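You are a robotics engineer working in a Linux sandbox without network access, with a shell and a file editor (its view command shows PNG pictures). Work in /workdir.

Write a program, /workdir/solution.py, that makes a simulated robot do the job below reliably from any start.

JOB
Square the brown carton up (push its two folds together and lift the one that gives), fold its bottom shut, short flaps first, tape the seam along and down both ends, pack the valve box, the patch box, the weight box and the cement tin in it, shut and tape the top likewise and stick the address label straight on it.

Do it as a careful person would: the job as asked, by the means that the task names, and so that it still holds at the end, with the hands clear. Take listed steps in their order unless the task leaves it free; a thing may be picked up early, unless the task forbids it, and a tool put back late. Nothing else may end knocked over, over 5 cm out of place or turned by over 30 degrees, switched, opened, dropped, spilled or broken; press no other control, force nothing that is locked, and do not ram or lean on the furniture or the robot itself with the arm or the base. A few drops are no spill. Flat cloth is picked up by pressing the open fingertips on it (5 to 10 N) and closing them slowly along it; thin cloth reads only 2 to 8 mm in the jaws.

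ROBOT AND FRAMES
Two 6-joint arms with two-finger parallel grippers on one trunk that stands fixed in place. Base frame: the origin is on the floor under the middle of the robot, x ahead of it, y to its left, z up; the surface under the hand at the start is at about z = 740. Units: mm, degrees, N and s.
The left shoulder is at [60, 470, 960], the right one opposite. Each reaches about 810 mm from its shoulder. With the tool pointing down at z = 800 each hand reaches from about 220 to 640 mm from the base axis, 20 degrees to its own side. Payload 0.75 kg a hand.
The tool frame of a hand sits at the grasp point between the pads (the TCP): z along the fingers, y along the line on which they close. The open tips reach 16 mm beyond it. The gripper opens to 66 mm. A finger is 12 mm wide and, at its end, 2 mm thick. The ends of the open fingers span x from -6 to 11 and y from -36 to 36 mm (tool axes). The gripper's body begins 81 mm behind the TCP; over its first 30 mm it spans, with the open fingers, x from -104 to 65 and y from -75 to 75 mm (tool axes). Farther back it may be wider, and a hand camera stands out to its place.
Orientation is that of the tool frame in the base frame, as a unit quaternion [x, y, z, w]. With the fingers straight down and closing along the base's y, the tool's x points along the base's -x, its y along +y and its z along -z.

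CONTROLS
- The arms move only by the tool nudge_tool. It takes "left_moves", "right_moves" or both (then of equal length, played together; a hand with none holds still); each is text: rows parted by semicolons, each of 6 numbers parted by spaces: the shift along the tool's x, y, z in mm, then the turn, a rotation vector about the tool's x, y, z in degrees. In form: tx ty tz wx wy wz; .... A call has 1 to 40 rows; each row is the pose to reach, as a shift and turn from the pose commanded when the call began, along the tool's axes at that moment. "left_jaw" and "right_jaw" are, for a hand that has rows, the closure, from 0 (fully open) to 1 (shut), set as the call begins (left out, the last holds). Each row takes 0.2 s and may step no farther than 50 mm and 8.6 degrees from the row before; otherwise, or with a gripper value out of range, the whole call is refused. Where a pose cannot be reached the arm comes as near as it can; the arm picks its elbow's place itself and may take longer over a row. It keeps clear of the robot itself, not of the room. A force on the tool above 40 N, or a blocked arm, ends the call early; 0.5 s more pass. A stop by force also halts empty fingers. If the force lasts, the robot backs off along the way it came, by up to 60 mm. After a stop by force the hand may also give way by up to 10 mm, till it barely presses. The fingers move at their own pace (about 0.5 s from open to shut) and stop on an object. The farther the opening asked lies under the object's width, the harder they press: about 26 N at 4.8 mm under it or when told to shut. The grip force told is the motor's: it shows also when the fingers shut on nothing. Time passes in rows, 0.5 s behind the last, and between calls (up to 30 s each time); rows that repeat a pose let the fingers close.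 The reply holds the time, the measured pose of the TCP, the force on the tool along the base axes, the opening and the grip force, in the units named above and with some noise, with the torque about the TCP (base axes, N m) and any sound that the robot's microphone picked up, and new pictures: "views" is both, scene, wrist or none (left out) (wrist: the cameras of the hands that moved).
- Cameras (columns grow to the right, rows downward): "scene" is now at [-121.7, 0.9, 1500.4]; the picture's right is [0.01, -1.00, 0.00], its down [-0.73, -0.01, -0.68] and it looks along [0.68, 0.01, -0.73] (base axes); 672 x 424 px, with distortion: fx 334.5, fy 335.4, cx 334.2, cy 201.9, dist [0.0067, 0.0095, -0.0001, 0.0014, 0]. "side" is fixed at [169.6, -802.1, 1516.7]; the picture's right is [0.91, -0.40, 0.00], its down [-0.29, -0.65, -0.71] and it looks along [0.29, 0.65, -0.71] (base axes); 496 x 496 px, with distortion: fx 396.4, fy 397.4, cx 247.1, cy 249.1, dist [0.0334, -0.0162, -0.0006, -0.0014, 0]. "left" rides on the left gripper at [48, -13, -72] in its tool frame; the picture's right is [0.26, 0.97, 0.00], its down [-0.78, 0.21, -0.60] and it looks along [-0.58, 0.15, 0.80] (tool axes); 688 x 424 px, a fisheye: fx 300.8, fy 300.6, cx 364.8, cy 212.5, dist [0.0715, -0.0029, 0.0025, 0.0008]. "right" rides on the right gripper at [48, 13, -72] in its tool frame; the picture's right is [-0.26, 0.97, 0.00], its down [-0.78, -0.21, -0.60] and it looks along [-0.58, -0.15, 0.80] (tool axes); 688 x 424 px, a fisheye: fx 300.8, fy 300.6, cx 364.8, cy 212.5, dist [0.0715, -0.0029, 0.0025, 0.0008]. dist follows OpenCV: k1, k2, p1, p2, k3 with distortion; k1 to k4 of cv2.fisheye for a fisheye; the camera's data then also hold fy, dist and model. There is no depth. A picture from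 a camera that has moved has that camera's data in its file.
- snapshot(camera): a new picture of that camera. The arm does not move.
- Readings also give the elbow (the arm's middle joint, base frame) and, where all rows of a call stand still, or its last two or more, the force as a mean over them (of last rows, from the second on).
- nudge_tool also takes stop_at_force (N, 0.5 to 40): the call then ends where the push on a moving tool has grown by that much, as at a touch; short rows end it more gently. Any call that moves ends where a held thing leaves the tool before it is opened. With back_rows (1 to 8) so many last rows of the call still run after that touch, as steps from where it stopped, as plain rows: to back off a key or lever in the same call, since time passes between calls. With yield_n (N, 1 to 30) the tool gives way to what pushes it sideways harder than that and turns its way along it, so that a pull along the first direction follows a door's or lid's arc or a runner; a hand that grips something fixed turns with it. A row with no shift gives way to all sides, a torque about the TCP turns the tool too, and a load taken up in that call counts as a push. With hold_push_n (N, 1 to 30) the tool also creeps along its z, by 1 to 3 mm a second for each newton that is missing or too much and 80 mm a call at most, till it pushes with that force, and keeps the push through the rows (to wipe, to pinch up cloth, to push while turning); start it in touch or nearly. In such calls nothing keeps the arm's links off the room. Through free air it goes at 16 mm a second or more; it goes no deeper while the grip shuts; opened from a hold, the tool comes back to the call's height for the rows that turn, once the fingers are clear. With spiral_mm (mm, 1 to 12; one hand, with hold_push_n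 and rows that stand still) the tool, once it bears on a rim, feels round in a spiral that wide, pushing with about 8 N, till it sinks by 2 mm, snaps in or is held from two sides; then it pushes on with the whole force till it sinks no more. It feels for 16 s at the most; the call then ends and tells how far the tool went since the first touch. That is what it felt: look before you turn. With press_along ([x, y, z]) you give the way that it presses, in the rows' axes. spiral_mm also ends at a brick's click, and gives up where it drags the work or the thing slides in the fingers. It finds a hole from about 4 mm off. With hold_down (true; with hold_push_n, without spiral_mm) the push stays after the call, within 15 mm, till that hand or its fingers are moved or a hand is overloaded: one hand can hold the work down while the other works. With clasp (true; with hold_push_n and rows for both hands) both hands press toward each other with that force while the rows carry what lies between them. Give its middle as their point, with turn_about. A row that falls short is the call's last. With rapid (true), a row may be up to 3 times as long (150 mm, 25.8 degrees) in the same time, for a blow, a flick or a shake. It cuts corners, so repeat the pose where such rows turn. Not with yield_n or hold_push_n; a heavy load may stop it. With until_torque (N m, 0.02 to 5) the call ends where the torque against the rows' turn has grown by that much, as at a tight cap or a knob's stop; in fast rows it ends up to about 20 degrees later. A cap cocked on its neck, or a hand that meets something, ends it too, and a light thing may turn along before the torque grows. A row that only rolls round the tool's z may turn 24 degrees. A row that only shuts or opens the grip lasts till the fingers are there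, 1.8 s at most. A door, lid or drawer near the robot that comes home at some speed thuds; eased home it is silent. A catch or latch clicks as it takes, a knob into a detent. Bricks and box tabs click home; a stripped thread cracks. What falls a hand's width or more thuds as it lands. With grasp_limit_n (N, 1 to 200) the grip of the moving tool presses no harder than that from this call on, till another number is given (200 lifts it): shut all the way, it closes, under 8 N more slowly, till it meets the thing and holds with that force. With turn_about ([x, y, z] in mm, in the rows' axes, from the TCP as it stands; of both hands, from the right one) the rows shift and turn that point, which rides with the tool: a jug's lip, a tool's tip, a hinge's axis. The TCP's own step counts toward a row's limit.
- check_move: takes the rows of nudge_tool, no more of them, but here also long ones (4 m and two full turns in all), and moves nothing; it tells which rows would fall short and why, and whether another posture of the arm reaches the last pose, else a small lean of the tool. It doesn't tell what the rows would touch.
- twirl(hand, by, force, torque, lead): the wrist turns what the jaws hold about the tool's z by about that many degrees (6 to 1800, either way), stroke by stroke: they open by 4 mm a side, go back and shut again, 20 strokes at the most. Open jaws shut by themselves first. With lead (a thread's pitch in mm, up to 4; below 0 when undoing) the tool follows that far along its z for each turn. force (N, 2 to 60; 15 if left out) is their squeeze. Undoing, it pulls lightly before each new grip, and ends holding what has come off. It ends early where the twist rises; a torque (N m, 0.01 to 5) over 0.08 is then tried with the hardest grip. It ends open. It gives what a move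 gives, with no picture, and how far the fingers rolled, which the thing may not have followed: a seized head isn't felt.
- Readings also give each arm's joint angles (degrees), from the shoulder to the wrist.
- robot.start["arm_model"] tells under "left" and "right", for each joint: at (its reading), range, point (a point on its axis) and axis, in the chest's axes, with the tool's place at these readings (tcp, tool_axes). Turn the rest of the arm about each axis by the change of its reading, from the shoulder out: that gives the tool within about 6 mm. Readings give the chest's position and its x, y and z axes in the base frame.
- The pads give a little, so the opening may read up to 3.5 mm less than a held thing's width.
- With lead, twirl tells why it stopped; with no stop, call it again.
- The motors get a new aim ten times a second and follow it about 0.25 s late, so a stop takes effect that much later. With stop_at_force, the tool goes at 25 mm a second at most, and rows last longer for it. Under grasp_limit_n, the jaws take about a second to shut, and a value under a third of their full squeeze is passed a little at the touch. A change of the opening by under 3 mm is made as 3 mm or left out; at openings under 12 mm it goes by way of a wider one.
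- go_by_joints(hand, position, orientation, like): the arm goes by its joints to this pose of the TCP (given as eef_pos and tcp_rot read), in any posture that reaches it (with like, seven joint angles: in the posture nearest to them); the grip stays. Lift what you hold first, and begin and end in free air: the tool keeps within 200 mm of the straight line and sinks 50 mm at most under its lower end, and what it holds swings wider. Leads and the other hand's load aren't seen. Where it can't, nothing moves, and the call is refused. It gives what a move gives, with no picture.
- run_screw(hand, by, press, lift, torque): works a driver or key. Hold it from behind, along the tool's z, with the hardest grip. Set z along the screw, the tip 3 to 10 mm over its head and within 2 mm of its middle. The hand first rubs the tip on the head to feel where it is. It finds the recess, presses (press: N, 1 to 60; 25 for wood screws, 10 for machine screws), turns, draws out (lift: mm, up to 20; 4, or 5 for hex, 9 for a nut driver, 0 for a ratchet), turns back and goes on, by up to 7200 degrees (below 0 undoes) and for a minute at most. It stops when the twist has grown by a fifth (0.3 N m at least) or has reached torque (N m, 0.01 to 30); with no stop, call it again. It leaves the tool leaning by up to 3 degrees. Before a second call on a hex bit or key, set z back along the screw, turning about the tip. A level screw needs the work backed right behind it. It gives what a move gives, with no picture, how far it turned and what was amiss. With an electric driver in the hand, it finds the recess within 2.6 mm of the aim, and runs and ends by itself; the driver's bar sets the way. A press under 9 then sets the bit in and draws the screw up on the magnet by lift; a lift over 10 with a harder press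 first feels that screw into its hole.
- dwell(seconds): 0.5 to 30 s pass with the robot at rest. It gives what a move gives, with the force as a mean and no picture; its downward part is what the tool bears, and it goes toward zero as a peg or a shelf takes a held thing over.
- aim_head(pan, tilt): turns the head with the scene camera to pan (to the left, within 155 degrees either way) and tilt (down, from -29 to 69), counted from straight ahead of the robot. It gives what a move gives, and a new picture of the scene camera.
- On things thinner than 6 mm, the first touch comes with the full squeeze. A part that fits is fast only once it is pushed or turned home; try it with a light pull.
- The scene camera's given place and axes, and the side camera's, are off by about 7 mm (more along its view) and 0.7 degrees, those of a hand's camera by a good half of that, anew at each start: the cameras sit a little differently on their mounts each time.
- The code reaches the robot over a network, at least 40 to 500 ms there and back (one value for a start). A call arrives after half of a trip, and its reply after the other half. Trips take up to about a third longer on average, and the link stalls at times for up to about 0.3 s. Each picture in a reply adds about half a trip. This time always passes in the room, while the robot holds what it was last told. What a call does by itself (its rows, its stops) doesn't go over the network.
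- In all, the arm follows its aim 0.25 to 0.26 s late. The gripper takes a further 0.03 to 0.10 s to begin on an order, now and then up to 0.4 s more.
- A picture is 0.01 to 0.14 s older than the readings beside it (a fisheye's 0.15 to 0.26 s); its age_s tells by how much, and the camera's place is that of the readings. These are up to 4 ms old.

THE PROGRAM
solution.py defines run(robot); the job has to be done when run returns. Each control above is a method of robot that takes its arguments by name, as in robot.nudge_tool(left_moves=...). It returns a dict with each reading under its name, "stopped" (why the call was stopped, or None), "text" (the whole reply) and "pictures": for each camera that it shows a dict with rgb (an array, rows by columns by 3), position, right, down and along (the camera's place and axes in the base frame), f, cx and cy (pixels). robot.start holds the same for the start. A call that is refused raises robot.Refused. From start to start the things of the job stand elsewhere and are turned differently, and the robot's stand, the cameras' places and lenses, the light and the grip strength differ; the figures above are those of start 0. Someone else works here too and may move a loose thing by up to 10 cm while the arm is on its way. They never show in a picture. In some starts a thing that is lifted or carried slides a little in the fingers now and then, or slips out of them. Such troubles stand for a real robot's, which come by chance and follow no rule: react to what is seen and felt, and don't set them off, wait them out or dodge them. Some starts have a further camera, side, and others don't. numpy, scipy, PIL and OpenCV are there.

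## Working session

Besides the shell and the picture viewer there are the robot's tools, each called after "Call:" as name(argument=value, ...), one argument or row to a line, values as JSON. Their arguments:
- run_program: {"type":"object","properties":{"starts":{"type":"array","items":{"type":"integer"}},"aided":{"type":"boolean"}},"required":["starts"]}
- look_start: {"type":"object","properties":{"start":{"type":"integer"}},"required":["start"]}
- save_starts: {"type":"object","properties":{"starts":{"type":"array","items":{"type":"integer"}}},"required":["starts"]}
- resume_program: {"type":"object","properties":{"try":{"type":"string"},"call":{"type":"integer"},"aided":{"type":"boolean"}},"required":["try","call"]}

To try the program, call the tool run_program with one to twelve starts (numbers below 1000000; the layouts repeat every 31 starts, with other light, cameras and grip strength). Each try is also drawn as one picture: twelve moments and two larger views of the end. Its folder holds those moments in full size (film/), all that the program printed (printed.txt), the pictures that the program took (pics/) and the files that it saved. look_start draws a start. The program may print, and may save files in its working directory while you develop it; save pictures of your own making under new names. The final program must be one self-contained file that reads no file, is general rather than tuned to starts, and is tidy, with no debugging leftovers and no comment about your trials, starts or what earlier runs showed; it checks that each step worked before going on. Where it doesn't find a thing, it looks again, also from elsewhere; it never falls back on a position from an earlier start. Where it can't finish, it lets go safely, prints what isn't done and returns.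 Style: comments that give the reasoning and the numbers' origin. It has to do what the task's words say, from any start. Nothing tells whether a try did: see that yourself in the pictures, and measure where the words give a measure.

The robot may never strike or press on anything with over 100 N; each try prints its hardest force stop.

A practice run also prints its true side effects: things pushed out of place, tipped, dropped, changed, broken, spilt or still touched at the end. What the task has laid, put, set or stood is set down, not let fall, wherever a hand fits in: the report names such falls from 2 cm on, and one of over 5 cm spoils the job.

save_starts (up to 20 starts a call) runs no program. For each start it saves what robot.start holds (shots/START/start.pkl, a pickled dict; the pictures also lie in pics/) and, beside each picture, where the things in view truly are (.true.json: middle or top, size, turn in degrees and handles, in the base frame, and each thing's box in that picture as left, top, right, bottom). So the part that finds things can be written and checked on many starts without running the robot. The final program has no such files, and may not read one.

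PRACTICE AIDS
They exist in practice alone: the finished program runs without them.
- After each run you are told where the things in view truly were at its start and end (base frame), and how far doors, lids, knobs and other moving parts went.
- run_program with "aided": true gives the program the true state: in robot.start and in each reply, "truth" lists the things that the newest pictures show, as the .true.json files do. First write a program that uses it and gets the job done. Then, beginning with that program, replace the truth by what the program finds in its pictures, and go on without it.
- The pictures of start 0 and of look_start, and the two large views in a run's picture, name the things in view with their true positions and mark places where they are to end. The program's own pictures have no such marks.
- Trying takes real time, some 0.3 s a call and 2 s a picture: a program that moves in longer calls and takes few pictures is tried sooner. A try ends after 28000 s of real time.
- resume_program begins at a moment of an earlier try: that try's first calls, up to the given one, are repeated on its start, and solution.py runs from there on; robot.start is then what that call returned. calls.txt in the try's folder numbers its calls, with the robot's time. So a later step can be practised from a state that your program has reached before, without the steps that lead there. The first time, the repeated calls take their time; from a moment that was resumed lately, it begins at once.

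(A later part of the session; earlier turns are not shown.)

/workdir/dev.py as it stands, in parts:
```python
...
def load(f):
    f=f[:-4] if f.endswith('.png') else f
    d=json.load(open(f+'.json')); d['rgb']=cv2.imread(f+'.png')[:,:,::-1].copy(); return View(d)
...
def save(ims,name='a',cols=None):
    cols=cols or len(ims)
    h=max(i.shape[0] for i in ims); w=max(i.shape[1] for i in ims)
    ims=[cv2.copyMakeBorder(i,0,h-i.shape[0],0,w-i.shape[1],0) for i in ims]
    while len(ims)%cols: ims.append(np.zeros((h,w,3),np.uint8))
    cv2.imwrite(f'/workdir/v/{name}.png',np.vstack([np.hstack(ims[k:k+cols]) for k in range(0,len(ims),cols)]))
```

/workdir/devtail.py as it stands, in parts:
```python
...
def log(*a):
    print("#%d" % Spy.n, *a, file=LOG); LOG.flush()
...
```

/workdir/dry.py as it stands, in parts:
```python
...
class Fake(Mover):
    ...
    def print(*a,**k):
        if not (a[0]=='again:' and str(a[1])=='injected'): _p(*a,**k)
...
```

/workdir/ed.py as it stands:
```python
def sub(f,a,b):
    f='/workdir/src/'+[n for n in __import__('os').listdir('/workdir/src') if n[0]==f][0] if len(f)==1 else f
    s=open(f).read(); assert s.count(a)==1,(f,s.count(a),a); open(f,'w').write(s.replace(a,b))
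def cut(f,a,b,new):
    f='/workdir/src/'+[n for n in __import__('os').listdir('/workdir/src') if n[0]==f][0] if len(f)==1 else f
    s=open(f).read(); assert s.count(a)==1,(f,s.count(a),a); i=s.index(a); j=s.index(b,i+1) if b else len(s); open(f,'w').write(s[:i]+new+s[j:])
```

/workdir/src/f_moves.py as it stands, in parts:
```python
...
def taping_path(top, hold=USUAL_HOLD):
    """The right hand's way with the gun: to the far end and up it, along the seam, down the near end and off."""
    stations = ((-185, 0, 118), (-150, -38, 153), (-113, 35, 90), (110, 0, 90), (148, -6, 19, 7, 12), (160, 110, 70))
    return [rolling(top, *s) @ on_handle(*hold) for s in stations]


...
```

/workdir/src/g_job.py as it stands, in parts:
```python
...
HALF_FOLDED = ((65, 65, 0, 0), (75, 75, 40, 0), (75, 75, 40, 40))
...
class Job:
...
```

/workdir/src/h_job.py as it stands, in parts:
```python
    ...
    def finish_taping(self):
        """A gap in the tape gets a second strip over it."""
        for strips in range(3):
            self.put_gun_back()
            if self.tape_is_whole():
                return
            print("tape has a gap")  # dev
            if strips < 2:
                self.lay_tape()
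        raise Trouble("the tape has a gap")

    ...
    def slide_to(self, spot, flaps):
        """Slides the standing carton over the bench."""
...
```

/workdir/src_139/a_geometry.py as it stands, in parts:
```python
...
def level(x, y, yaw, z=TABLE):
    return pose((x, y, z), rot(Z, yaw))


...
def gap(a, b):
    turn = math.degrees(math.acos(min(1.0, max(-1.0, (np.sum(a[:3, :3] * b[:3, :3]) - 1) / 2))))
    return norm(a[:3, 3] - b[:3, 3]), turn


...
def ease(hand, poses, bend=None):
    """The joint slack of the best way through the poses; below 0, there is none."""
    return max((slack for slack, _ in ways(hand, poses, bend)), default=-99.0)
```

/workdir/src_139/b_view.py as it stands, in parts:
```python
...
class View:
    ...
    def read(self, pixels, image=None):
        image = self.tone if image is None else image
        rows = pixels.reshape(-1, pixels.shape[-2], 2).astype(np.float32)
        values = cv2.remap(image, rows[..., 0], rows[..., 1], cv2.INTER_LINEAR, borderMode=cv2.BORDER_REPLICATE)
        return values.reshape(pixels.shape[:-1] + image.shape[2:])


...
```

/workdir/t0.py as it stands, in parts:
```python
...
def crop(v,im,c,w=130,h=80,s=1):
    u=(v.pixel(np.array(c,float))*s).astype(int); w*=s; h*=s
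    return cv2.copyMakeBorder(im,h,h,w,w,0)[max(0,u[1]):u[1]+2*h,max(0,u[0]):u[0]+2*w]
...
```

View /workdir/v/a.png

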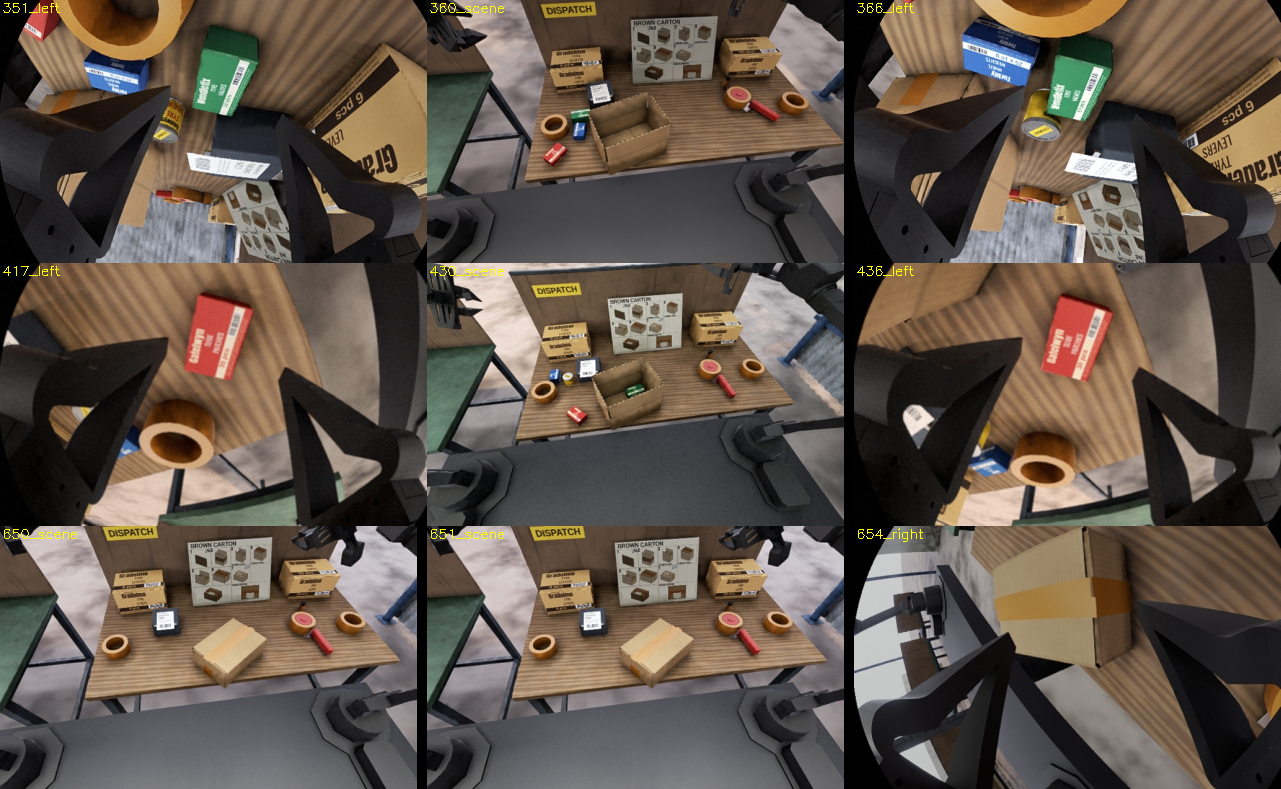

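```bash
cd /workdir && python3 - <<'EOF'
from PIL import Image
P='runs/139_start109/pics/'
a=Image.open(P+'651_scene.png').crop((295,135,445,275)).resize((600,560),Image.LANCZOS)
b=Image.open(P+'757_scene.png').crop((295,135,445,275)).resize((600,560),Image.LANCZOS)
c=Image.open(P+'654_right.png').crop((200,0,500,280)).resize((600,560),Image.LANCZOS)
d=Image.open(P+'760_right.png').crop((200,0,500,280)).resize((600,560),Image.LANCZOS)
o=Image.new('RGB',(1200,1120)); [o.paste(x,p) for x,p in ((a,(0,0)),(b,(600,0)),(c,(0,560)),(d,(600,560)))]; o.save('v/a.png')
EOF
grep -h "tape \[" -A1 runs/12[4-9]_*/log.txt runs/13[0-8]_*/log.txt | tr -d '\n' | sed 's/#[0-9]* tape/\n/g' | python3 -c "
import sys,re,numpy as np
R=[]
for l in sys.stdin:
    v=[float(x) for x in re.findall(r'-?\d+\.',l.split(']]')[0])]
    if len(v)==32: m=np.array(v).reshape(2,16).max(0); R.append([m[:12].min(),*m[12:]])
R=np.array(R); print(len(R)); print(np.sort(R,0)[:8])
"; grep -n "def tape_marks" -A22 src/*.py
```

```text
66
[[  7.  88.  75.  98.  97.]
 [  8.  89.  76. 101.  98.]
 [  9.  89.  80. 102. 100.]
 [  9.  89.  82. 103. 100.]
 [ 11.  89.  87. 104. 101.]
 [ 11.  89.  87. 106. 103.]
 [ 11.  90.  89. 107. 104.]
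 [ 11.  92.  89. 108. 107.]]
src/d_things.py:163:def tape_marks(view, top, spots):
src/d_things.py-164-    """By how much the tape's orange (0.1 to 0.3 on top, 0.5 to 1 on the walls) shows at each spot of the seam."""
src/d_things.py-165-    points = at(top, spots[:, None] + grid((-52, -42, 42, 52, -9, 9), [0], [0]))
src/d_things.py-166-    pixels = view.pixel(points)
src/d_things.py-167-    tones, free = view.read(pixels), unhidden(view.eye, at(top, spots), tube(top, ON_BOTTOM, 0, (90,) * 4)[1])
src/d_things.py-168-    warmth = tones[..., :2].sum(2)
src/d_things.py-169-    return (warmth[:, 4:].mean(1) - np.median(warmth[:, :4], axis=1)) * (free & np.all(view.holds(pixels) & (warmth > 0.2), 1))
src/d_things.py-170-
src/d_things.py-171-
src/d_things.py-172-def rim(radius, height, first, last):
src/d_things.py-173-    points = [(-105 + radius * cos(a), 59 + radius * sin(a), height) for a in np.linspace(first, last, 1 + (last - first) // 12)]
src/d_things.py-174-    return list(zip(points, points[1:]))
src/d_things.py-175-
src/d_things.py-176-
src/d_things.py-177-def held_gun_model(tool):
src/d_things.py-178-    """The rims of the tape roll, as far as the holding hand's camera sees them. x: as for on_handle."""
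src/d_things.py-179-    lines = np.array(rim(55, 24, 100, 290) + rim(38, 24, 110, 280) + rim(55, -24, 140, 260))
src/d_things.py-180-    handle = np.array([[(-295, 21, 17), (-166, 21, 17), (-166, 45, 17), (-295, 45, 17)]])
src/d_things.py-181-    return lambda x: tuple(at(tool @ inv(on_handle(*x)), part) for part in (lines, handle))
src/d_things.py-182-
src/d_things.py-183-
src/d_things.py-184-def label_model(height):
src/d_things.py-185-    def model(x):
```

View /workdir/v/a.png

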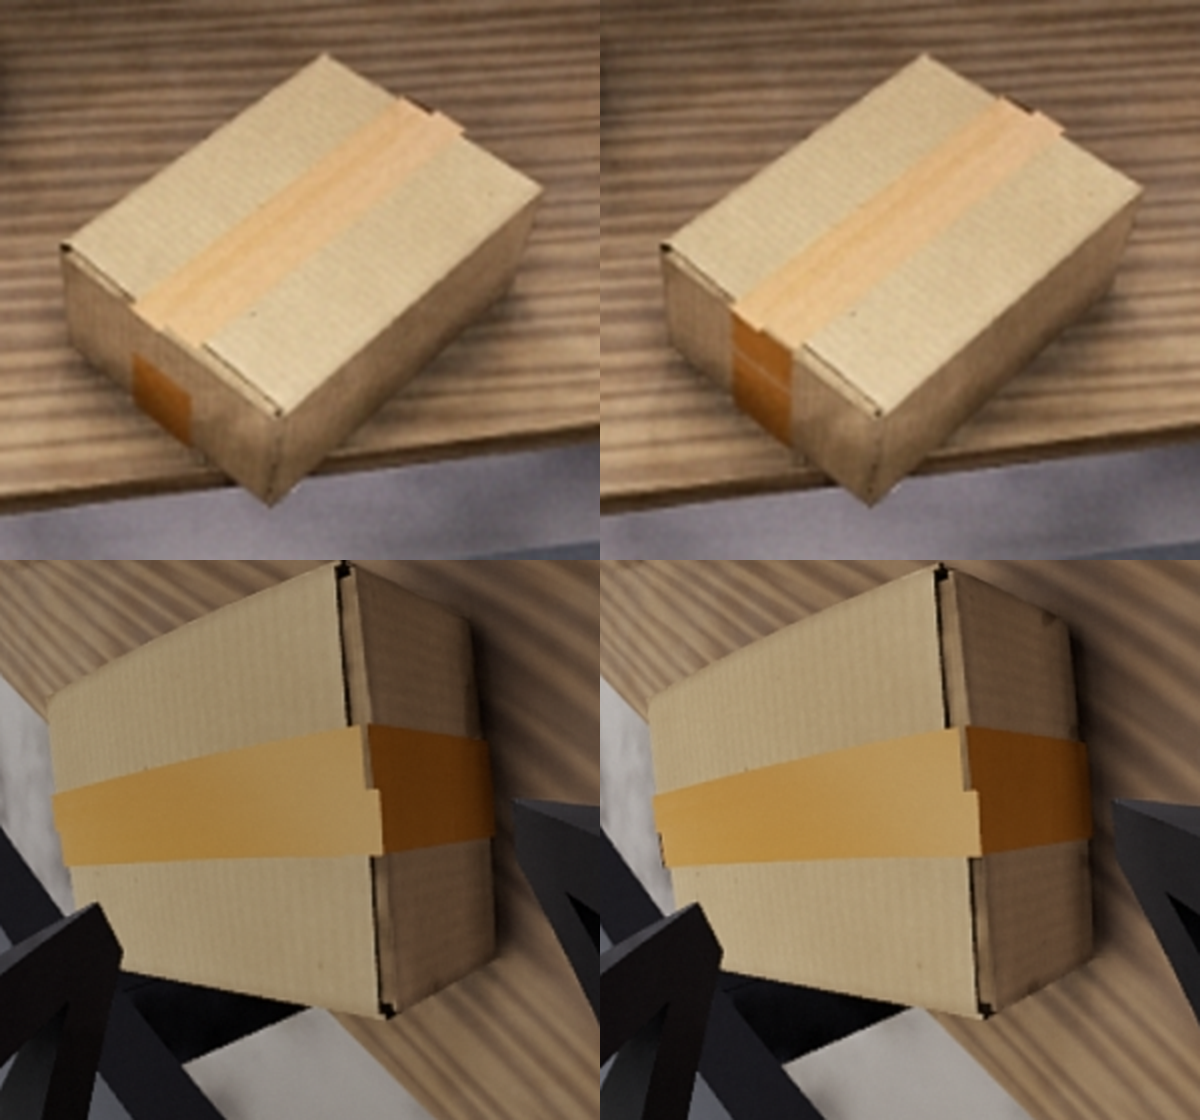

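```bash
cd /workdir && cat t48.py; cat > t63.py <<'EOF'
import glob,re,numpy as np
# near wall of the top: carton pose, pitch, rips per cell
for f in sorted(glob.glob('runs/12[4-9]_start*/log.txt')+glob.glob('runs/13*_start*/log.txt')):
    t=open(f).read()
    m=re.search(r'=== done 16 .*\n(?:.*\n){0,2}?#\d+ standing \[\s*([-\d.]+)\s+([-\d.]+)\s+([-\d.]+)',t)
    if not m: continue
    s=t[m.end():].split('=== done 17')[0]
    rows=re.findall(r'#\d+ \[ *(1[0-4]\d\.?\d*) +(-?[\d.]+) +([\d.]+) +([\d.]+) +([\d.]+) *\] lag \[([^\]]*)\] at \[([^\]]*)\] ([\d.]+)(.*)',s)
    rips=[(r[2],round(float(r[6].split()[2])),float(r[5].split()[1])) for r in rows if 'rip' in r[8]]
    print(f.split('/')[1],m.groups(),len(rows),rips)
EOF
python3 t63.py
```

```text
import re,glob,sys
# per taping: rips per wall cell and greatest lag; carton slide
for d in sorted(sum((glob.glob('/workdir/runs/%s_*'%a) for a in sys.argv[1:]),[])):
    out=[];cur={}
    for l in open(d+'/log.txt'):
        m=re.match(r'#\d+ \[\s*(\S+)\s+(\S+)\s+(\S+).*?\] lag \[\s*(\S+)\s+(\S+)\s+(\S+?)\s*\] at \[\s*(\S+)\s+(\S+)\s+(\S+?)\s*\](.*)',l)
        if m:
            a,h,p,lx,ly,lz,x,y,z=(float(v.rstrip(']')) for v in m.groups()[:9])
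            if 110<abs(a)<=142 and (p>140 or p<20):
                k=('F' if a<0 else 'N')+('1' if z>-18 else '2' if z>-38 else '3'); r,mx=cur.get(k,(0,0)); cur[k]=(r+m[10].count('rip'),max(mx,ly*(1 if a>0 else -1)))
        if ' taped ' in l: out.append(' '.join('%s:%d/%.0f'%(k,*v) for k,v in cur.items())); cur={}
    print(d.split('/')[-1],' || '.join(out))
124_start62 ('400.8', '-185.', '38.6') 10 [('6.', -9, 3.4), ('11.', -30, 5.4), ('15.', -49, 6.8)]
124_start63 ('400.7', '-190.', '38.4') 10 [('7.', -8, 2.5), ('11.', -30, 3.9), ('15.', -47, 4.7)]
124_start65 ('403.9', '-187.5', '38.9') 11 [('7.', -10, 4.0), ('11.', -29, 8.1), ('15.', -46, 8.3)]
124_start66 ('411.9', '-173.7', '39.4') 12 [('5.', -8, 10.1), ('9.', -27, 9.2)]
124_start67 ('399.5', '-186.2', '38.9') 10 [('7.', -11, 7.2), ('10.', -28, 7.5), ('14.', -44, 7.8)]
126_start68 ('395.5', '-189.5', '38.2') 11 [('7.', -9, 4.2), ('11.', -30, 5.8), ('14.', -44, 5.0)]
126_start69 ('394.5', '-189.', '37.2') 11 [('6.', -8, 2.7), ('10.', -28, 7.1), ('14.', -46, 7.0)]
126_start70 ('403.2', '-190.5', '37.2') 10 [('7.', -11, 4.7), ('11.', -30, 5.7), ('15.', -48, 7.6)]
126_start71 ('416.2', '-177.5', '37.8') 11 [('7.', -9, 4.5), ('11.', -28, 7.0), ('15.', -45, 7.6)]
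126_start72 ('417.', '-170.4', '40.6') 11 [('7.', -10, 4.0), ('11.', -30, 5.8), ('14.', -45, 9.1)]
126_start73 ('398.3', '-191.2', '36.5') 11 [('6.', -8, 4.9), ('11.', -31, 6.2), ('14.', -46, 7.2)]
127_start74 ('406.8', '-180.6', '38.3') 9 [('7.', -10, 3.6), ('11.', -28, 3.3), ('15.', -46, 5.0)]
127_start75 ('418.1', '-173.9', '38.8') 9 [('7.', -10, 3.5), ('11.', -29, 5.9), ('15.', -45, 7.6)]
127_start76 ('402.3', '-179.1', '37.8') 13 [('7.', -14, 4.6), ('10.', -29, 9.6), ('14.', -46, 9.4)]
127_start77 ('413.9', '-174.7', '37.7') 10 [('6.', -8, 3.6), ('10.', -28, 6.9), ('14.', -45, 6.9)]
127_start78 ('414.4', '-171.9', '38.6') 13 [('6.', -12, 8.5), ('10.', -30, 10.7), ('14.', -48, 12.0)]
127_start79 ('402.', '-183.2', '37.6') 12 [('7.', -10, 4.3), ('12.', -33, 6.0), ('14.', -43, 8.8)]
129_start86 ('405.1', '-183.6', '39.4') 13 [('7.', -8, 5.6), ('11.', -30, 10.3), ('14.', -45, 10.3)]
129_start87 ('404.1', '-181.2', '37.3') 12 [('7.', -10, 6.3), ('11.', -31, 8.8), ('14.', -47, 10.3)]
129_start89 ('418.3', '-179.3', '38.3') 9 [('7.', -9, 4.1), ('11.', -30, 5.2), ('14.', -44, 6.4)]
129_start90 ('408.5', '-177.3', '38.4') 11 [('7.', -13, 7.5), ('11.', -31, 7.2), ('14.', -46, 8.6)]
129_start91 ('403.5', '-187.8', '36.9') 12 [('7.', -12, 5.9), ('11.', -32, 6.6), ('14.', -46, 7.8)]
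129_start92 ('400.2', '-189.2', '38.1') 10 [('6.', -7, 1.6), ('10.', -28, 7.3), ('13.', -44, 6.1)]
130_start88 ('400.8', '-181.3', '38.1') 12 [('6.', -9, 9.5), ('10.', -28, 8.6), ('14.', -46, 10.8)]
130_start93 ('395.9', '-187.5', '38.6') 14 [('7.', -11, 5.0), ('14.', -46, 8.4)]
130_start94 ('400.7', '-189.5', '36.3') 11 [('7.', -9, 4.4), ('11.', -30, 5.7), ('15.', -45, 7.3)]
130_start95 ('399.5', '-185.4', '38.5') 9 [('8.', -10, 0.9), ('12.', -32, 6.3), ('16.', -46, 6.2)]
130_start96 ('401.9', '-186.8', '38.7') 10 [('7.', -10, 3.3), ('11.', -30, 5.3), ('14.', -45, 7.0)]
130_start97 ('398.7', '-184.7', '41.5') 14 [('6.', -11, 6.1), ('10.', -31, 9.5)]
131_start88 ('401.4', '-180.8', '38.') 10 [('7.', -11, 5.1), ('11.', -28, 5.5), ('15.', -47, 7.4)]
138_start102 ('404.8', '-186.4', '38.5') 10 [('8.', -10, 1.9), ('11.', -28, 2.7), ('15.', -44, 4.6)]
138_start99 ('403.3', '-181.3', '38.2') 11 [('7.', -11, 5.4), ('11.', -30, 5.5), ('14.', -44, 6.1)]
```

```bash
cd /workdir && cat > t64.py <<'EOF'
import glob,re,numpy as np
out={}
for f in sorted(glob.glob('runs/11[89]_start*/log.txt')+glob.glob('runs/12[4-9]_start*/log.txt')+glob.glob('runs/13*_start*/log.txt')):
    k=0; first={}
    for l in open(f):
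        m=re.match(r'#\d+ \[\s*(\S+)\s+(\S+)\s+(\S+).*?\] lag \[\s*(\S+)\s+(\S+)\s+(\S+?)\s*\] at \[\s*(\S+)\s+(\S+)\s+(\S+?)\s*\](.*)',l)
        if m:
            a,h,p,lx,ly,lz,x,y,z=(float(v.rstrip(']')) for v in m.groups()[:9])
            if 110<abs(a)<=142 and (p>140 or p<20) and 'rip' in m[10]:
                first.setdefault('F' if a<0 else 'N',(abs(y),abs(ly),x))
        if '=== done 1[0-6]' and re.search(r'=== done 10 ',l): k=1
        if ' taped ' in l:
            for e,v in first.items(): out.setdefault((k,e),[]).append(v)
            first={}
for key,v in out.items():
    v=np.array(v); print(key,len(v),'y',v[:,0].mean().round(1),v[:,0].std().round(1),np.sort(v[:,0])[:5],'lag',v[:,1].mean().round(1),np.sort(v[:,1])[-4:],'x',v[:,2].mean().round(1),v[:,2].std().round(1))
EOF
python3 t64.py; grep -n "snapshot" runs/139_start109/calls.txt | sed -n '/^5[4-9][0-9]/p;/^6[0-9][0-9]/p;/^7[0-2][0-9]/p' | cut -d: -f2 | tr '\n' ';'; sed -n '575,600p' runs/139_start109/calls.txt | tr '\n' ';'
```

```text
(0, 'F') 47 y 137.9 2.2 [134.6 134.9 135.  135.1 135.2] lag 3.6 [5.2 5.3 5.4 5.4] x 0.5 0.9
(0, 'N') 47 y 133.9 2.6 [128.1 128.1 129.6 130.3 130.4] lag 4.2 [6.  6.3 6.3 6.8] x 1.6 0.9
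(1, 'F') 41 y 137.4 1.0 [134.9 135.8 135.9 135.9 136. ] lag 3.6 [5.1 5.9 6.1 6.2] x -0.3 1.2
(1, 'N') 41 y 134.3 1.4 [130.7 132.  132.  132.5 132.6] lag 5.2 [ 8.5  9.5  9.9 10.1] x 1.1 1.3
541 1155.1 s snapshot;544 1163.6 s snapshot;548 1169.0 s snapshot;559 1184.2 s snapshot;578 1221.6 s snapshot;593 1245.8 s snapshot;606 1272.8 s snapshot;609 1274.8 s snapshot;610 1275.4 s snapshot;613 1279.6 s snapshot;620 1288.0 s snapshot;628 1305.7 s snapshot;631 1309.4 s snapshot;640 1324.8 s snapshot;643 1333.4 s snapshot;647 1340.9 s snapshot;659 1357.3 s snapshot;678 1394.8 s snapshot;697 1422.6 s snapshot;710 1449.7 s snapshot;713 1451.8 s snapshot;714 1452.4 s snapshot;717 1456.8 s snapshot;720 1460.5 s snapshot;722 1461.8 s snapshot;725 1471.4 s snapshot;575 1219.5 s nudge_tool;576 1220.5 s nudge_tool;577 1221.4 s nudge_tool;578 1221.6 s snapshot;579 1223.7 s nudge_tool;580 1225.1 s nudge_tool;581 1226.0 s nudge_tool;582 1226.8 s nudge_tool;583 1227.9 s nudge_tool;584 1228.8 s nudge_tool;585 1229.7 s nudge_tool;586 1230.8 s nudge_tool;587 1231.9 s nudge_tool;588 1232.8 s nudge_tool;589 1239.1 s nudge_tool;590 1241.1 s nudge_tool;591 1244.8 s nudge_tool;592 1245.7 s nudge_tool;593 1245.8 s snapshot;594 1255.2 s nudge_tool;595 1256.3 s nudge_tool;596 1258.4 s nudge_tool;597 1259.7 s nudge_tool;598 1260.9 s nudge_tool;599 1262.2 s nudge_tool;600 1263.5 s nudge_tool;
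```

```bash
cd /workdir && sed -n 70,140p devtail.py; cat build.py; cat exp41.py | head -20
```

```text
    JOB.bot.see(); log(tag, carton_words())
_see = Bot.see
def see(self, camera="scene"):
    v = _see(self, camera)
    cv2.imwrite("s%03d_%s.png" % (Spy.n, camera), v.rgb[:, :, ::-1])
    pickle.dump(({k: x for k, x in vars(v).items() if k not in ("rgb", "tone")}, self.casts[camera], {h: a.pose for h, a in self.arm.items()}), open("s%03d_%s.pkl" % (Spy.n, camera), "wb"))
    return v
Bot.see = see
_print = print
def print(*a, **k):
    if "file" not in k: log("PRINT", *a)
    _print(*a, **k)
def run(robot):
    global JOB
    spy = Spy(robot); first = 0
    if RESUME:
        first, Spy.n, zero, state = pickle.loads(zlib.decompress(base64.b64decode(RESUME)))
        ZERO.update(zero); JOB = thaw(state); JOB.bot.robot = spy; JOB.bot.heard = []; JOB.bot.take(robot.start)
        if LATER:
            Spy.n = LATER; [a.halt() for a in JOB.bot.arm.values()]; JOB.recover()
        if "before" in globals(): before(JOB)
    else:
        JOB = Job(spy)
    steps = JOB.steps()
    names = [w for w, _ in steps]
    for k in range(first, len(steps)):
        if k >= STOP: break
        t0 = time.process_time()
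        try:
            JOB.attempt(steps[k][1], TRIES)
        except Exception as e:
            log("FAILED", k, names[k], repr(e), [(f.name, f.lineno) for f in traceback.extract_tb(e.__traceback__)][1:])
            _print("FAILED", k, names[k], repr(e)[:200])
            if isinstance(e, Trouble) and LETGO: JOB.let_go()
            return
        log("=== done", k, names[k], "cpu %.0f" % (time.process_time() - t0), "t", JOB.bot.reply.get("t"))
        pickle.dump((k + 1, Spy.n, dict(ZERO), freeze(JOB)), open("stage%02d.pkl" % (k + 1), "wb"))
    _print("reached step", min(STOP, len(steps)))
    if "experiment" in globals():
        try: experiment(JOB)
        except Exception as e:
            log("FAILED experiment", repr(e), [(f.name, f.lineno) for f in traceback.extract_tb(e.__traceback__)][1:])
        pickle.dump((min(STOP, len(steps)), Spy.n, dict(ZERO), freeze(JOB)), open("stage99.pkl", "wb"))
# build.py final | build.py dev [stop=K] [from=RUN[_start]:STAGE] [exp=file] [letgo=1]
import sys,glob,pickle,base64,zlib,re
src=''.join(open(f).read() for f in sorted(glob.glob('/workdir/src/*.py')))
opt=dict(a.split('=') for a in sys.argv[2:])
if sys.argv[1]=='final':
    # lines that end in "# dev" are logging for development only
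    src=''.join(l for l in src.splitlines(True) if not l.rstrip().endswith('# dev'))
else:
    res=None
    if 'from' in opt:
        r,k=opt['from'].split(':'); d=glob.glob('/workdir/runs/%s*'%r); assert len(d)==1,d
        b=open('%s/stage%02d.pkl'%(d[0],int(k)),'rb').read(); res=base64.b64encode(zlib.compress(b))
        print('resume try',d[0].split('/')[-1],'call',pickle.loads(b)[1])
    src+=open('/workdir/devtail.py').read()+'RESUME = %r\nSTOP = %s\nLETGO = %s\nTRIES = %s\nLATER = %s\n'%(res,opt.get('stop',99),opt.get('letgo',0),opt.get('tries',4),opt.get('call',0))
    if 'exp' in opt: src+=open(opt['exp']).read()
open('/workdir/solution.py','w').write(src); compile(src,'solution.py','exec'); print(len(src.splitlines()),'lines')
def experiment(J):
    b=J.bot; J.plan()
    J.set_down(J.take(VALVE, J.parking))
    there=J.take(TIN, J.parking); _,grasp,bend=J.carried
    log("there",there.frame[:3,3],"grasp",grasp[:3,3],grasp[:3,2])
    sent=[]; send=b.send
    b.send=lambda p,*a,**k: sent.extend(p[L])
    tool=there.frame@grasp; b.travel(L,[shifted(tool,80*Z),tool],bend); del b.send
    for p in sent: log("row",p[:3,3],p[:3,2])
    for k in range(0,len(sent)):
        b.send({L:sent[k:k+1]}); log(k,b.arm[L].width,b.arm[L].pose[:3,3],b.reply.get('t'),b.reply.get("left_finger_force")); b.see(L); log(Spy.T.get(TIN))
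```

```bash
cd /workdir && cat > /tmp/e.py <<'EOF'
from ed import *
sub('h','''            print("tape has a gap")  # dev
            if strips < 2:
''','''            if strips < 2:
                print("Taping again, as the tape has a gap.")
''')
EOF
python3 /tmp/e.py; cat > exp42.py <<'EOF'
_fl = Job.fold_long; DONE = set(); FIRST_LABEL = []
def fold_long(self, begun=False):
    side = round(self.top[2, 3])
    y = self.label[1, 3]; x = self.label[0, 3]
    natural = abs(x - 606) < 14 and 66 < y < 110
    if not natural and side not in DONE:
        DONE.add(side); s = self.taping_spot
        bad = level(max(s[0, 3] + 14, 412), -172, 51, s[2, 3]); log("FORCING", bad[:2, 3])
        self.slide_to(bad, HALF_FOLDED[0]); log("forced ease", ease(R, taping_path(self.top), 1))
    return _fl(self, begun)
Job.fold_long = fold_long
EOF
python3 - <<'EOF'
import json,glob
for n in (13,16,17,18,19,20,9,29):
    t=json.load(open(glob.glob(f'/workdir/shots/{n}/pics/000_scene*true.json')[0])); t=t if isinstance(t,list) else t.get('things',t)
    print(n,[x['centre'] for x in t if x['name']=='address label'])
EOF
python3 build.py dev tries=6 letgo=1 exp=exp42.py
```

```text
13 [[607.0, 96.0, 815.0]]
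16 [[605.0, 80.0, 815.0]]
17 [[505.0, 30.0, 815.0]]
18 [[557.0, 34.0, 815.0]]
19 [[576.0, 36.0, 815.0]]
20 [[582.0, 108.0, 815.0]]
9 [[557.0, 59.0, 815.0]]
29 [[588.0, 48.0, 815.0]]
2860 lines
```

Call:
run_program(
  starts=[106,109,110,111,91],
  aided=true,
)

```text
start 106: the program ran to its end; ended at 1531 s after 687 calls; force stops 0; side effects: none; picture: runs/140_start106/film.png
truly, at the start (base frame, mm): brown carton middle [464.0, -141.0, 742.0], turned -74.0 degrees; valve box middle [385.0, 56.0, 761.0], turned 6.0 degrees; brown carton inside top [421.0, -152.0, 828.0], turned -74.0 degrees; patch box middle [348.0, 145.0, 756.0], turned -147.0 degrees; weight box middle [456.0, 178.0, 757.0], turned -136.0 degrees; cement tin middle [481.0, 59.0, 766.0], turned -95.0 degrees; address label middle [607.0, 96.0, 815.0], turned -101.0 degrees; brown carton left bottom flap middle [368.0, -131.0, 749.0], turned to 0.0 degrees (shut 90.0, open 0.0); brown carton front bottom flap middle [374.0, -166.0, 742.0], turned to 0.0 degrees (shut 90.0, open 0.0); brown carton left wall middle [455.0, -107.0, 749.0], turned to 2.0 degrees (shut 90.0, open 0.0); brown carton back bottom flap middle [419.0, -329.0, 752.0], turned to 0.0 degrees (shut 90.0, open 0.0); brown carton left top flap middle [542.0, -83.0, 749.0], turned to 0.0 degrees (shut 90.0, open 0.0); brown carton front top flap middle [555.0, -115.0, 742.0], turned to 0.0 degrees (shut 90.0, open 0.0); brown carton back wall middle [510.0, -304.0, 752.0], turned to 178.0 degrees (shut 90.0, open 0.0); spare tape roll middle [520.0, 300.0, 764.0], turned -90.0 degrees; label feeder middle [632.0, 91.0, 777.0], turned -101.0 degrees
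truly, at the end (base frame, mm): brown carton middle [473.0, -130.0, 792.0], turned -51.0 degrees; valve box middle [470.0, -202.0, 768.0], turned -53.0 degrees; brown carton inside top [405.0, -184.0, 748.0], turned -51.0 degrees; patch box middle [352.0, -188.0, 763.0], turned 132.0 degrees; weight box middle [415.0, -136.0, 764.0], turned 130.0 degrees; cement tin middle [408.0, -248.0, 773.0], turned -57.0 degrees; address label middle [442.0, -162.0, 845.0], turned -141.0 degrees; brown carton right top flap middle [454.0, -247.0, 839.0], turned to 90.0 degrees (shut 90.0, open 0.0); brown carton back top flap middle [372.0, -214.0, 843.0], turned to 90.1 degrees (shut 90.0, open 0.0); brown carton front top flap middle [439.0, -157.0, 843.0], turned to 90.3 degrees (shut 90.0, open 0.0); brown carton right wall middle [482.0, -281.0, 792.0], turned to 89.1 degrees (shut 90.0, open 0.0); brown carton left top flap middle [357.0, -124.0, 839.0], turned to 90.0 degrees (shut 90.0, open 0.0)
truly, parts that move: brown carton left bottom flap turns from 90 (shut) to 0 (open) degrees: 0 at the start, 0 to 114.7 on the way, 89.7 at the end; brown carton front bottom flap turns from 90 (shut) to 0 (open) degrees: 0 at the start, -1.5 to 90.3 on the way, 90 at the end; brown carton left wall turns from 90 (shut) to 0 (open) degrees: 2 at the start, 2 to 132.5 on the way, 89.1 at the end; brown carton back bottom flap turns from 90 (shut) to 0 (open) degrees: 0 at the start, -1.5 to 90.3 on the way, 90 at the end; brown carton left top flap turns from 90 (shut) to 0 (open) degrees: 0 at the start, 0 to 116.1 on the way, 90 at the end; brown carton front top flap turns from 90 (shut) to 0 (open) degrees: 0 at the start, -1.7 to 90.3 on the way, 90.3 at the end; brown carton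 back wall turns from 90 (shut) to 0 (open) degrees: 178 at the start, 47.5 to 178 on the way, 90.9 at the end; brown carton back top flap turns from 90 (shut) to 0 (open) degrees: 0 at the start, 0 to 90.3 on the way, 90.1 at the end
again: a finger has landed on the patch box [('pack', 2600), ('take', 1902)]
Trying again, as a finger has landed on the patch box.
reached step 21

start 109: the program ran to its end; ended at 1311 s after 655 calls; force stops 0; side effects: none; picture: runs/140_start109/film.png
truly, at the start (base frame, mm): brown carton middle [490.0, -165.0, 742.0], turned -90.0 degrees; valve box middle [415.0, 45.0, 761.0], turned -94.0 degrees; brown carton inside top [445.0, -165.0, 828.0], turned -90.0 degrees; patch box middle [386.0, 183.0, 756.0], turned -46.0 degrees; weight box middle [568.0, 193.0, 757.0], turned -43.0 degrees; cement tin middle [505.0, 10.0, 766.0], turned -160.0 degrees; address label middle [605.0, 80.0, 815.0], turned -90.0 degrees; brown carton back wall middle [490.0, -335.0, 752.0], turned to 178.0 degrees (shut 90.0, open 0.0); brown carton back bottom flap middle [396.0, -335.0, 752.0], turned to 0.0 degrees (shut 90.0, open 0.0); brown carton front bottom flap middle [396.0, -165.0, 742.0], turned to 0.0 degrees (shut 90.0, open 0.0); brown carton left bottom flap middle [400.0, -130.0, 749.0], turned to 0.0 degrees (shut 90.0, open 0.0); brown carton left wall middle [490.0, -130.0, 749.0], turned to 2.0 degrees (shut 90.0, open 0.0); brown carton back top flap middle [584.0, -335.0, 752.0], turned to 0.0 degrees (shut 90.0, open 0.0); brown carton front top flap middle [584.0, -165.0, 742.0], turned to 0.0 degrees (shut 90.0, open 0.0); brown carton left top flap middle [580.0, -130.0, 749.0], turned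 to 0.0 degrees (shut 90.0, open 0.0); spare tape roll middle [520.0, 300.0, 764.0], turned -90.0 degrees
truly, at the end (base frame, mm): brown carton middle [483.0, -116.0, 792.0], turned -53.0 degrees; valve box middle [475.0, -189.0, 768.0], turned -57.0 degrees; brown carton inside top [414.0, -168.0, 748.0], turned -53.0 degrees; patch box middle [359.0, -164.0, 763.0], turned -52.0 degrees; weight box middle [418.0, -112.0, 764.0], turned -50.0 degrees; cement tin middle [412.0, -232.0, 773.0], turned 134.0 degrees; address label middle [450.0, -148.0, 845.0], turned -143.0 degrees; brown carton right top flap middle [462.0, -233.0, 839.0], turned to 90.0 degrees (shut 90.0, open 0.0); brown carton back top flap middle [382.0, -198.0, 843.0], turned to 90.1 degrees (shut 90.0, open 0.0); brown carton front top flap middle [449.0, -142.0, 843.0], turned to 90.3 degrees (shut 90.0, open 0.0); brown carton right wall middle [489.0, -267.0, 792.0], turned to 88.3 degrees (shut 90.0, open 0.0)
truly, parts that move: brown carton back wall turns from 90 (shut) to 0 (open) degrees: 178 at the start, 47.6 to 178 on the way, 91.7 at the end; brown carton back bottom flap turns from 90 (shut) to 0 (open) degrees: 0 at the start, -1.5 to 90.3 on the way, 90 at the end; brown carton front bottom flap turns from 90 (shut) to 0 (open) degrees: 0 at the start, -1.5 to 90.3 on the way, 90 at the end; brown carton left bottom flap turns from 90 (shut) to 0 (open) degrees: 0 at the start, 0 to 108.2 on the way, 89.7 at the end; brown carton left wall turns from 90 (shut) to 0 (open) degrees: 2 at the start, 2 to 132.4 on the way, 88.3 at the end; brown carton back top flap turns from 90 (shut) to 0 (open) degrees: 0 at the start, 0 to 90.3 on the way, 90.1 at the end; brown carton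 front top flap turns from 90 (shut) to 0 (open) degrees: 0 at the start, -1 to 90.3 on the way, 90.3 at the end; brown carton left top flap turns from 90 (shut) to 0 (open) degrees: 0 at the start, 0 to 114.7 on the way, 90 at the end
reached step 21

start 110: the program ran to its end; ended at 1841 s after 880 calls; force stops 0; side effects: none; picture: runs/140_start110/film.png
truly, at the start (base frame, mm): brown carton middle [390.0, -215.0, 742.0], turned -90.0 degrees; valve box middle [311.0, -38.0, 761.0], turned -73.0 degrees; brown carton inside top [345.0, -215.0, 828.0], turned -90.0 degrees; patch box middle [297.0, 122.0, 756.0], turned 122.0 degrees; weight box middle [468.0, 155.0, 757.0], turned -7.0 degrees; cement tin middle [388.0, -56.0, 766.0], turned -10.0 degrees; address label middle [505.0, 30.0, 815.0], turned -90.0 degrees; label feeder middle [531.0, 30.0, 777.0], turned -90.0 degrees; spare tape roll middle [420.0, 250.0, 764.0], turned -90.0 degrees; brown carton back wall middle [390.0, -385.0, 752.0], turned to 178.0 degrees (shut 90.0, open 0.0); brown carton back top flap middle [484.0, -385.0, 752.0], turned to 0.0 degrees (shut 90.0, open 0.0); brown carton back bottom flap middle [296.0, -385.0, 752.0], turned to 0.0 degrees (shut 90.0, open 0.0); brown carton left wall middle [390.0, -180.0, 749.0], turned to 2.0 degrees (shut 90.0, open 0.0); brown carton left bottom flap middle [300.0, -180.0, 749.0], turned to 0.0 degrees (shut 90.0, open 0.0); brown carton front top flap middle [484.0, -215.0, 742.0], turned to 0.0 degrees (shut 90.0, open 0.0); brown carton left top flap middle [480.0, -180.0, 749.0], turned to 0.0 degrees (shut 90.0, open 0.0)
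truly, at the end (base frame, mm): brown carton middle [491.0, -113.0, 792.0], turned -53.0 degrees; valve box middle [497.0, -186.0, 768.0], turned -60.0 degrees; brown carton inside top [422.0, -165.0, 748.0], turned -53.0 degrees; patch box middle [369.0, -155.0, 763.0], turned 128.0 degrees; weight box middle [427.0, -106.0, 764.0], turned -52.0 degrees; cement tin middle [427.0, -231.0, 773.0], turned -111.0 degrees; address label middle [464.0, -143.0, 845.0], turned -143.0 degrees; brown carton right top flap middle [469.0, -231.0, 839.0], turned to 90.0 degrees (shut 90.0, open 0.0); brown carton back top flap middle [390.0, -196.0, 843.0], turned to 90.1 degrees (shut 90.0, open 0.0); brown carton front top flap middle [457.0, -139.0, 843.0], turned to 90.3 degrees (shut 90.0, open 0.0); brown carton right wall middle [496.0, -265.0, 792.0], turned to 88.2 degrees (shut 90.0, open 0.0)
truly, parts that move: brown carton back wall turns from 90 (shut) to 0 (open) degrees: 178 at the start, 45.6 to 178 on the way, 91.8 at the end; brown carton back top flap turns from 90 (shut) to 0 (open) degrees: 0 at the start, 0 to 90.3 on the way, 90.1 at the end; brown carton back bottom flap turns from 90 (shut) to 0 (open) degrees: 0 at the start, -3 to 90.3 on the way, 90 at the end; brown carton left wall turns from 90 (shut) to 0 (open) degrees: 2 at the start, 2 to 134.4 on the way, 88.2 at the end; brown carton left bottom flap turns from 90 (shut) to 0 (open) degrees: 0 at the start, 0 to 109.8 on the way, 89.7 at the end; brown carton front top flap turns from 90 (shut) to 0 (open) degrees: 0 at the start, -1.9 to 90.3 on the way, 90.3 at the end; brown carton left top flap turns from 90 (shut) to 0 (open) degrees: 0 at the start, 0 to 115.5 on the way, 90 at the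 end; brown carton front bottom flap turns from 90 (shut) to 0 (open) degrees: 0 at the start, -1.6 to 90.3 on the way, 90 at the end
again: a finger has landed on the patch box [('make_room', 1957), ('rearrange', 1948), ('take', 1902)]
Trying again, as a finger has landed on the patch box.
again: the carton won't slide to its place [('fold_long', 2858), ('slide_to', 2562)]
Trying again, as the carton won't slide to its place.
again: the left hand has lost what it held [('pack', 2602), ('travel', 1258), ('go', 1250)]
Trying again, as the left hand has lost what it held.
again: the carton won't slide to its place [('fold_long', 2858), ('slide_to', 2562)]
Trying again, as the carton won't slide to its place.
reached step 21

start 111: the program ran to its end; ended at 1684 s after 826 calls; force stops 1, the hardest at 41 N; side effects: none; picture: runs/140_start111/film.png
truly, at the start (base frame, mm): brown carton middle [358.0, -160.0, 742.0], turned -87.0 degrees; valve box middle [441.0, 71.0, 761.0], turned -70.0 degrees; brown carton inside top [313.0, -162.0, 828.0], turned -87.0 degrees; patch box middle [327.0, 180.0, 756.0], turned -75.0 degrees; weight box middle [435.0, 179.0, 757.0], turned 173.0 degrees; cement tin middle [297.0, 71.0, 766.0], turned 60.0 degrees; address label middle [557.0, 33.0, 815.0], turned -84.0 degrees; brown carton back wall middle [367.0, -330.0, 752.0], turned to 178.0 degrees (shut 90.0, open 0.0); brown carton left wall middle [356.0, -125.0, 749.0], turned to 2.0 degrees (shut 90.0, open 0.0); brown carton front bottom flap middle [264.0, -165.0, 742.0], turned to 0.0 degrees (shut 90.0, open 0.0); brown carton back bottom flap middle [274.0, -335.0, 752.0], turned to 0.0 degrees (shut 90.0, open 0.0); brown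 carton left bottom flap middle [266.0, -130.0, 749.0], turned to 0.0 degrees (shut 90.0, open 0.0); brown carton front top flap middle [451.0, -155.0, 742.0], turned to 0.0 degrees (shut 90.0, open 0.0); brown carton back top flap middle [461.0, -324.0, 752.0], turned to 0.0 degrees (shut 90.0, open 0.0); brown carton left top flap middle [446.0, -120.0, 749.0], turned to 0.0 degrees (shut 90.0, open 0.0); brown carton right wall middle [369.0, -365.0, 745.0], turned to 2.0 degrees (shut 90.0, open 0.0)
truly, at the end (base frame, mm): brown carton middle [470.0, -130.0, 792.0], turned -53.0 degrees; valve box middle [459.0, -208.0, 768.0], turned -55.0 degrees; brown carton inside top [401.0, -182.0, 748.0], turned -53.0 degrees; patch box middle [343.0, -174.0, 763.0], turned -50.0 degrees; weight box middle [404.0, -127.0, 764.0], turned 126.0 degrees; cement tin middle [399.0, -251.0, 773.0], turned 108.0 degrees; address label middle [435.0, -157.0, 845.0], turned -142.0 degrees; brown carton right top flap middle [449.0, -246.0, 839.0], turned to 90.0 degrees (shut 90.0, open 0.0); brown carton back top flap middle [368.0, -211.0, 843.0], turned to 90.1 degrees (shut 90.0, open 0.0); brown carton front top flap middle [436.0, -156.0, 843.0], turned to 90.3 degrees (shut 90.0, open 0.0); brown carton right wall middle [476.0, -280.0, 792.0], turned to 88.9 degrees (shut 90.0, open 0.0)
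truly, parts that move: brown carton back wall turns from 90 (shut) to 0 (open) degrees: 178 at the start, 46.9 to 178 on the way, 91.1 at the end; brown carton left wall turns from 90 (shut) to 0 (open) degrees: 2 at the start, 2 to 133.1 on the way, 88.9 at the end; brown carton front bottom flap turns from 90 (shut) to 0 (open) degrees: 0 at the start, -2.3 to 90.3 on the way, 90 at the end; brown carton back bottom flap turns from 90 (shut) to 0 (open) degrees: 0 at the start, -3.1 to 90.3 on the way, 90 at the end; brown carton left bottom flap turns from 90 (shut) to 0 (open) degrees: 0 at the start, 0 to 110.3 on the way, 89.7 at the end; brown carton front top flap turns from 90 (shut) to 0 (open) degrees: 0 at the start, -2.5 to 90.3 on the way, 90.3 at the end; brown carton back top flap turns from 90 (shut) to 0 (open) degrees: 0 at the start, -0.4 to 90.3 on the way, 90.1 at the end; brown carton left top flap turns from 90 (shut) to 0 (open) degrees: 0 at the start, 0 to 114.8 on the way, 90 at the end
again: a move was stopped in row 27 (right hand): the force on the tool passed its limit at 41 N (the readings are from after the stop); the commanded pose is now the measured one [('fold_short', 2157), ('move', 776), ('send', 765)]
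Trying again, as a move was stopped in row 27 (right hand): the force on the tool passed its limit at 41 N (the readings are from after the stop); the commanded pose is now the measured one.
again: the carton won't slide to its place [('fold_long', 2858), ('slide_to', 2562)]
Trying again, as the carton won't slide to its place.
again: the carton won't slide to its place [('fold_long', 2858), ('slide_to', 2562)]
Trying again, as the carton won't slide to its place.
reached step 21

start 91: the program ran to its end; ended at 1762 s after 958 calls; force stops 2, the hardest at 40 N; side effects: none; picture: runs/140_start91/film.png
truly, at the start (base frame, mm): brown carton middle [532.0, -157.0, 742.0], turned -90.0 degrees; valve box middle [355.0, 37.0, 761.0], turned 76.0 degrees; brown carton inside top [487.0, -156.0, 828.0], turned -90.0 degrees; patch box middle [380.0, 197.0, 756.0], turned 2.0 degrees; weight box middle [509.0, 167.0, 757.0], turned 4.0 degrees; cement tin middle [459.0, 40.0, 766.0], turned 43.0 degrees; address label middle [588.0, 48.0, 815.0], turned -81.0 degrees; brown carton back bottom flap middle [437.0, -326.0, 752.0], turned to 0.0 degrees (shut 90.0, open 0.0); brown carton front bottom flap middle [438.0, -156.0, 742.0], turned to 0.0 degrees (shut 90.0, open 0.0); brown carton left bottom flap middle [442.0, -121.0, 749.0], turned to 0.0 degrees (shut 90.0, open 0.0); brown carton back wall middle [531.0, -326.0, 752.0], turned to 178.0 degrees (shut 90.0, open 0.0); brown carton left wall middle [532.0, -121.0, 749.0], turned to 2.0 degrees (shut 90.0, open 0.0); brown carton back top flap middle [625.0, -327.0, 752.0], turned to 0.0 degrees (shut 90.0, open 0.0); brown carton front top flap middle [625.0, -157.0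, 742.0], turned to 0.0 degrees (shut 90.0, open 0.0); brown carton left top flap middle [622.0, -122.0, 749.0], turned to 0.0 degrees (shut 90.0, open 0.0); red tape gun middle [508.0, -526.0, 769.0], turned -2.0 degrees
truly, at the end (base frame, mm): brown carton middle [343.0, -247.0, 876.0], turned -41.0 degrees; valve box middle [359.0, 314.0, 761.0], turned 45.0 degrees; brown carton inside top [400.0, -181.0, 921.0], turned -41.0 degrees; patch box middle [402.0, 225.0, 756.0], turned -41.0 degrees; weight box middle [509.0, 167.0, 757.0], turned 4.0 degrees; cement tin middle [611.0, 169.0, 766.0], turned 38.0 degrees; address label middle [588.0, 48.0, 815.0], turned -81.0 degrees; brown carton front bottom flap middle [366.0, -221.0, 953.0], turned to 52.9 degrees (shut 90.0, open 0.0); brown carton back bottom flap middle [441.0, -144.0, 957.0], turned to 46.8 degrees (shut 90.0, open 0.0); brown carton right bottom flap middle [463.0, -234.0, 924.0], turned to 88.8 degrees (shut 90.0, open 0.0); brown carton left bottom flap middle [342.0, -133.0, 924.0], turned to 88.9 degrees (shut 90.0, open 0.0); brown carton right wall middle [494.0, -264.0, 876.0], turned to 87.7 degrees (shut 90.0, open 0.0); brown carton back wall middle [462.0, -120.0, 876.0], turned to 92.3 degrees (shut 90.0, open 0.0)
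truly, parts that move: brown carton back bottom flap turns from 90 (shut) to 0 (open) degrees: 0 at the start, -1.7 to 90.3 on the way, 46.8 at the end; brown carton front bottom flap turns from 90 (shut) to 0 (open) degrees: 0 at the start, -2 to 90.3 on the way, 52.9 at the end; brown carton left bottom flap turns from 90 (shut) to 0 (open) degrees: 0 at the start, 0 to 113.3 on the way, 88.9 at the end; brown carton back wall turns from 90 (shut) to 0 (open) degrees: 178 at the start, 47.3 to 178 on the way, 92.3 at the end; brown carton left wall turns from 90 (shut) to 0 (open) degrees: 2 at the start, 2 to 132.7 on the way, 87.7 at the end; brown carton back top flap turns from 90 (shut) to 0 (open) degrees: 0 at the start, -0.1 to 4.5 on the way, 0.7 at the end; brown carton front top flap turns from 90 (shut) to 0 (open) degrees: 0 at the start, -0.6 to 3.7 on the way, 0.6 at the end; brown carton left top flap turns from 90 (shut) to 0 (open) degrees: 0 at the start, 0 to 0 on the way, -0 at the end
again: the carton won't slide to its place [('fold_long', 2858), ('slide_to', 2562)]
Trying again, as the carton won't slide to its place.
again: a move was stopped in row 6 (right hand): the force on the tool passed its limit at 40 N (the readings are from after the stop); the commanded pose is now the measured one [('lay_tape', 2463), ('hover', 2379), ('roll', 2363)]
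Trying again, as a move was stopped in row 6 (right hand): the force on the tool passed its limit at 40 N (the readings are from after the stop); the commanded pose is now the measured one.
again: a move was stopped in row 5 (right hand): the force on the tool passed its limit at 40 N (the readings are from after the stop); the commanded pose is now the measured one [('lay_tape', 2463), ('hover', 2379), ('roll', 2363)]
Trying again, as a move was stopped in row 5 (right hand): the force on the tool passed its limit at 40 N (the readings are from after the stop); the commanded pose is now the measured one.
again: the carton won't slide to its place [('lay_tape', 2457), ('hold_for_taping', 2445), ('see_flaps', 2140)]
Trying again, as the carton won't slide to its place.
again: the carton won't slide to its place [('lay_tape', 2457), ('hold_for_taping', 2445), ('see_flaps', 2140)]
Trying again, as the carton won't slide to its place.
again: the carton won't slide to its place [('lay_tape', 2457), ('hold_for_taping', 2445), ('see_flaps', 2140)]
Trying again, as the carton won't slide to its place.
again: the carton won't slide to its place [('lay_tape', 2457), ('hold_for_taping', 2445), ('see_flaps', 2140)]
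FAILED 7 tape the bottom Trouble("the carton won't slide to its place")
```

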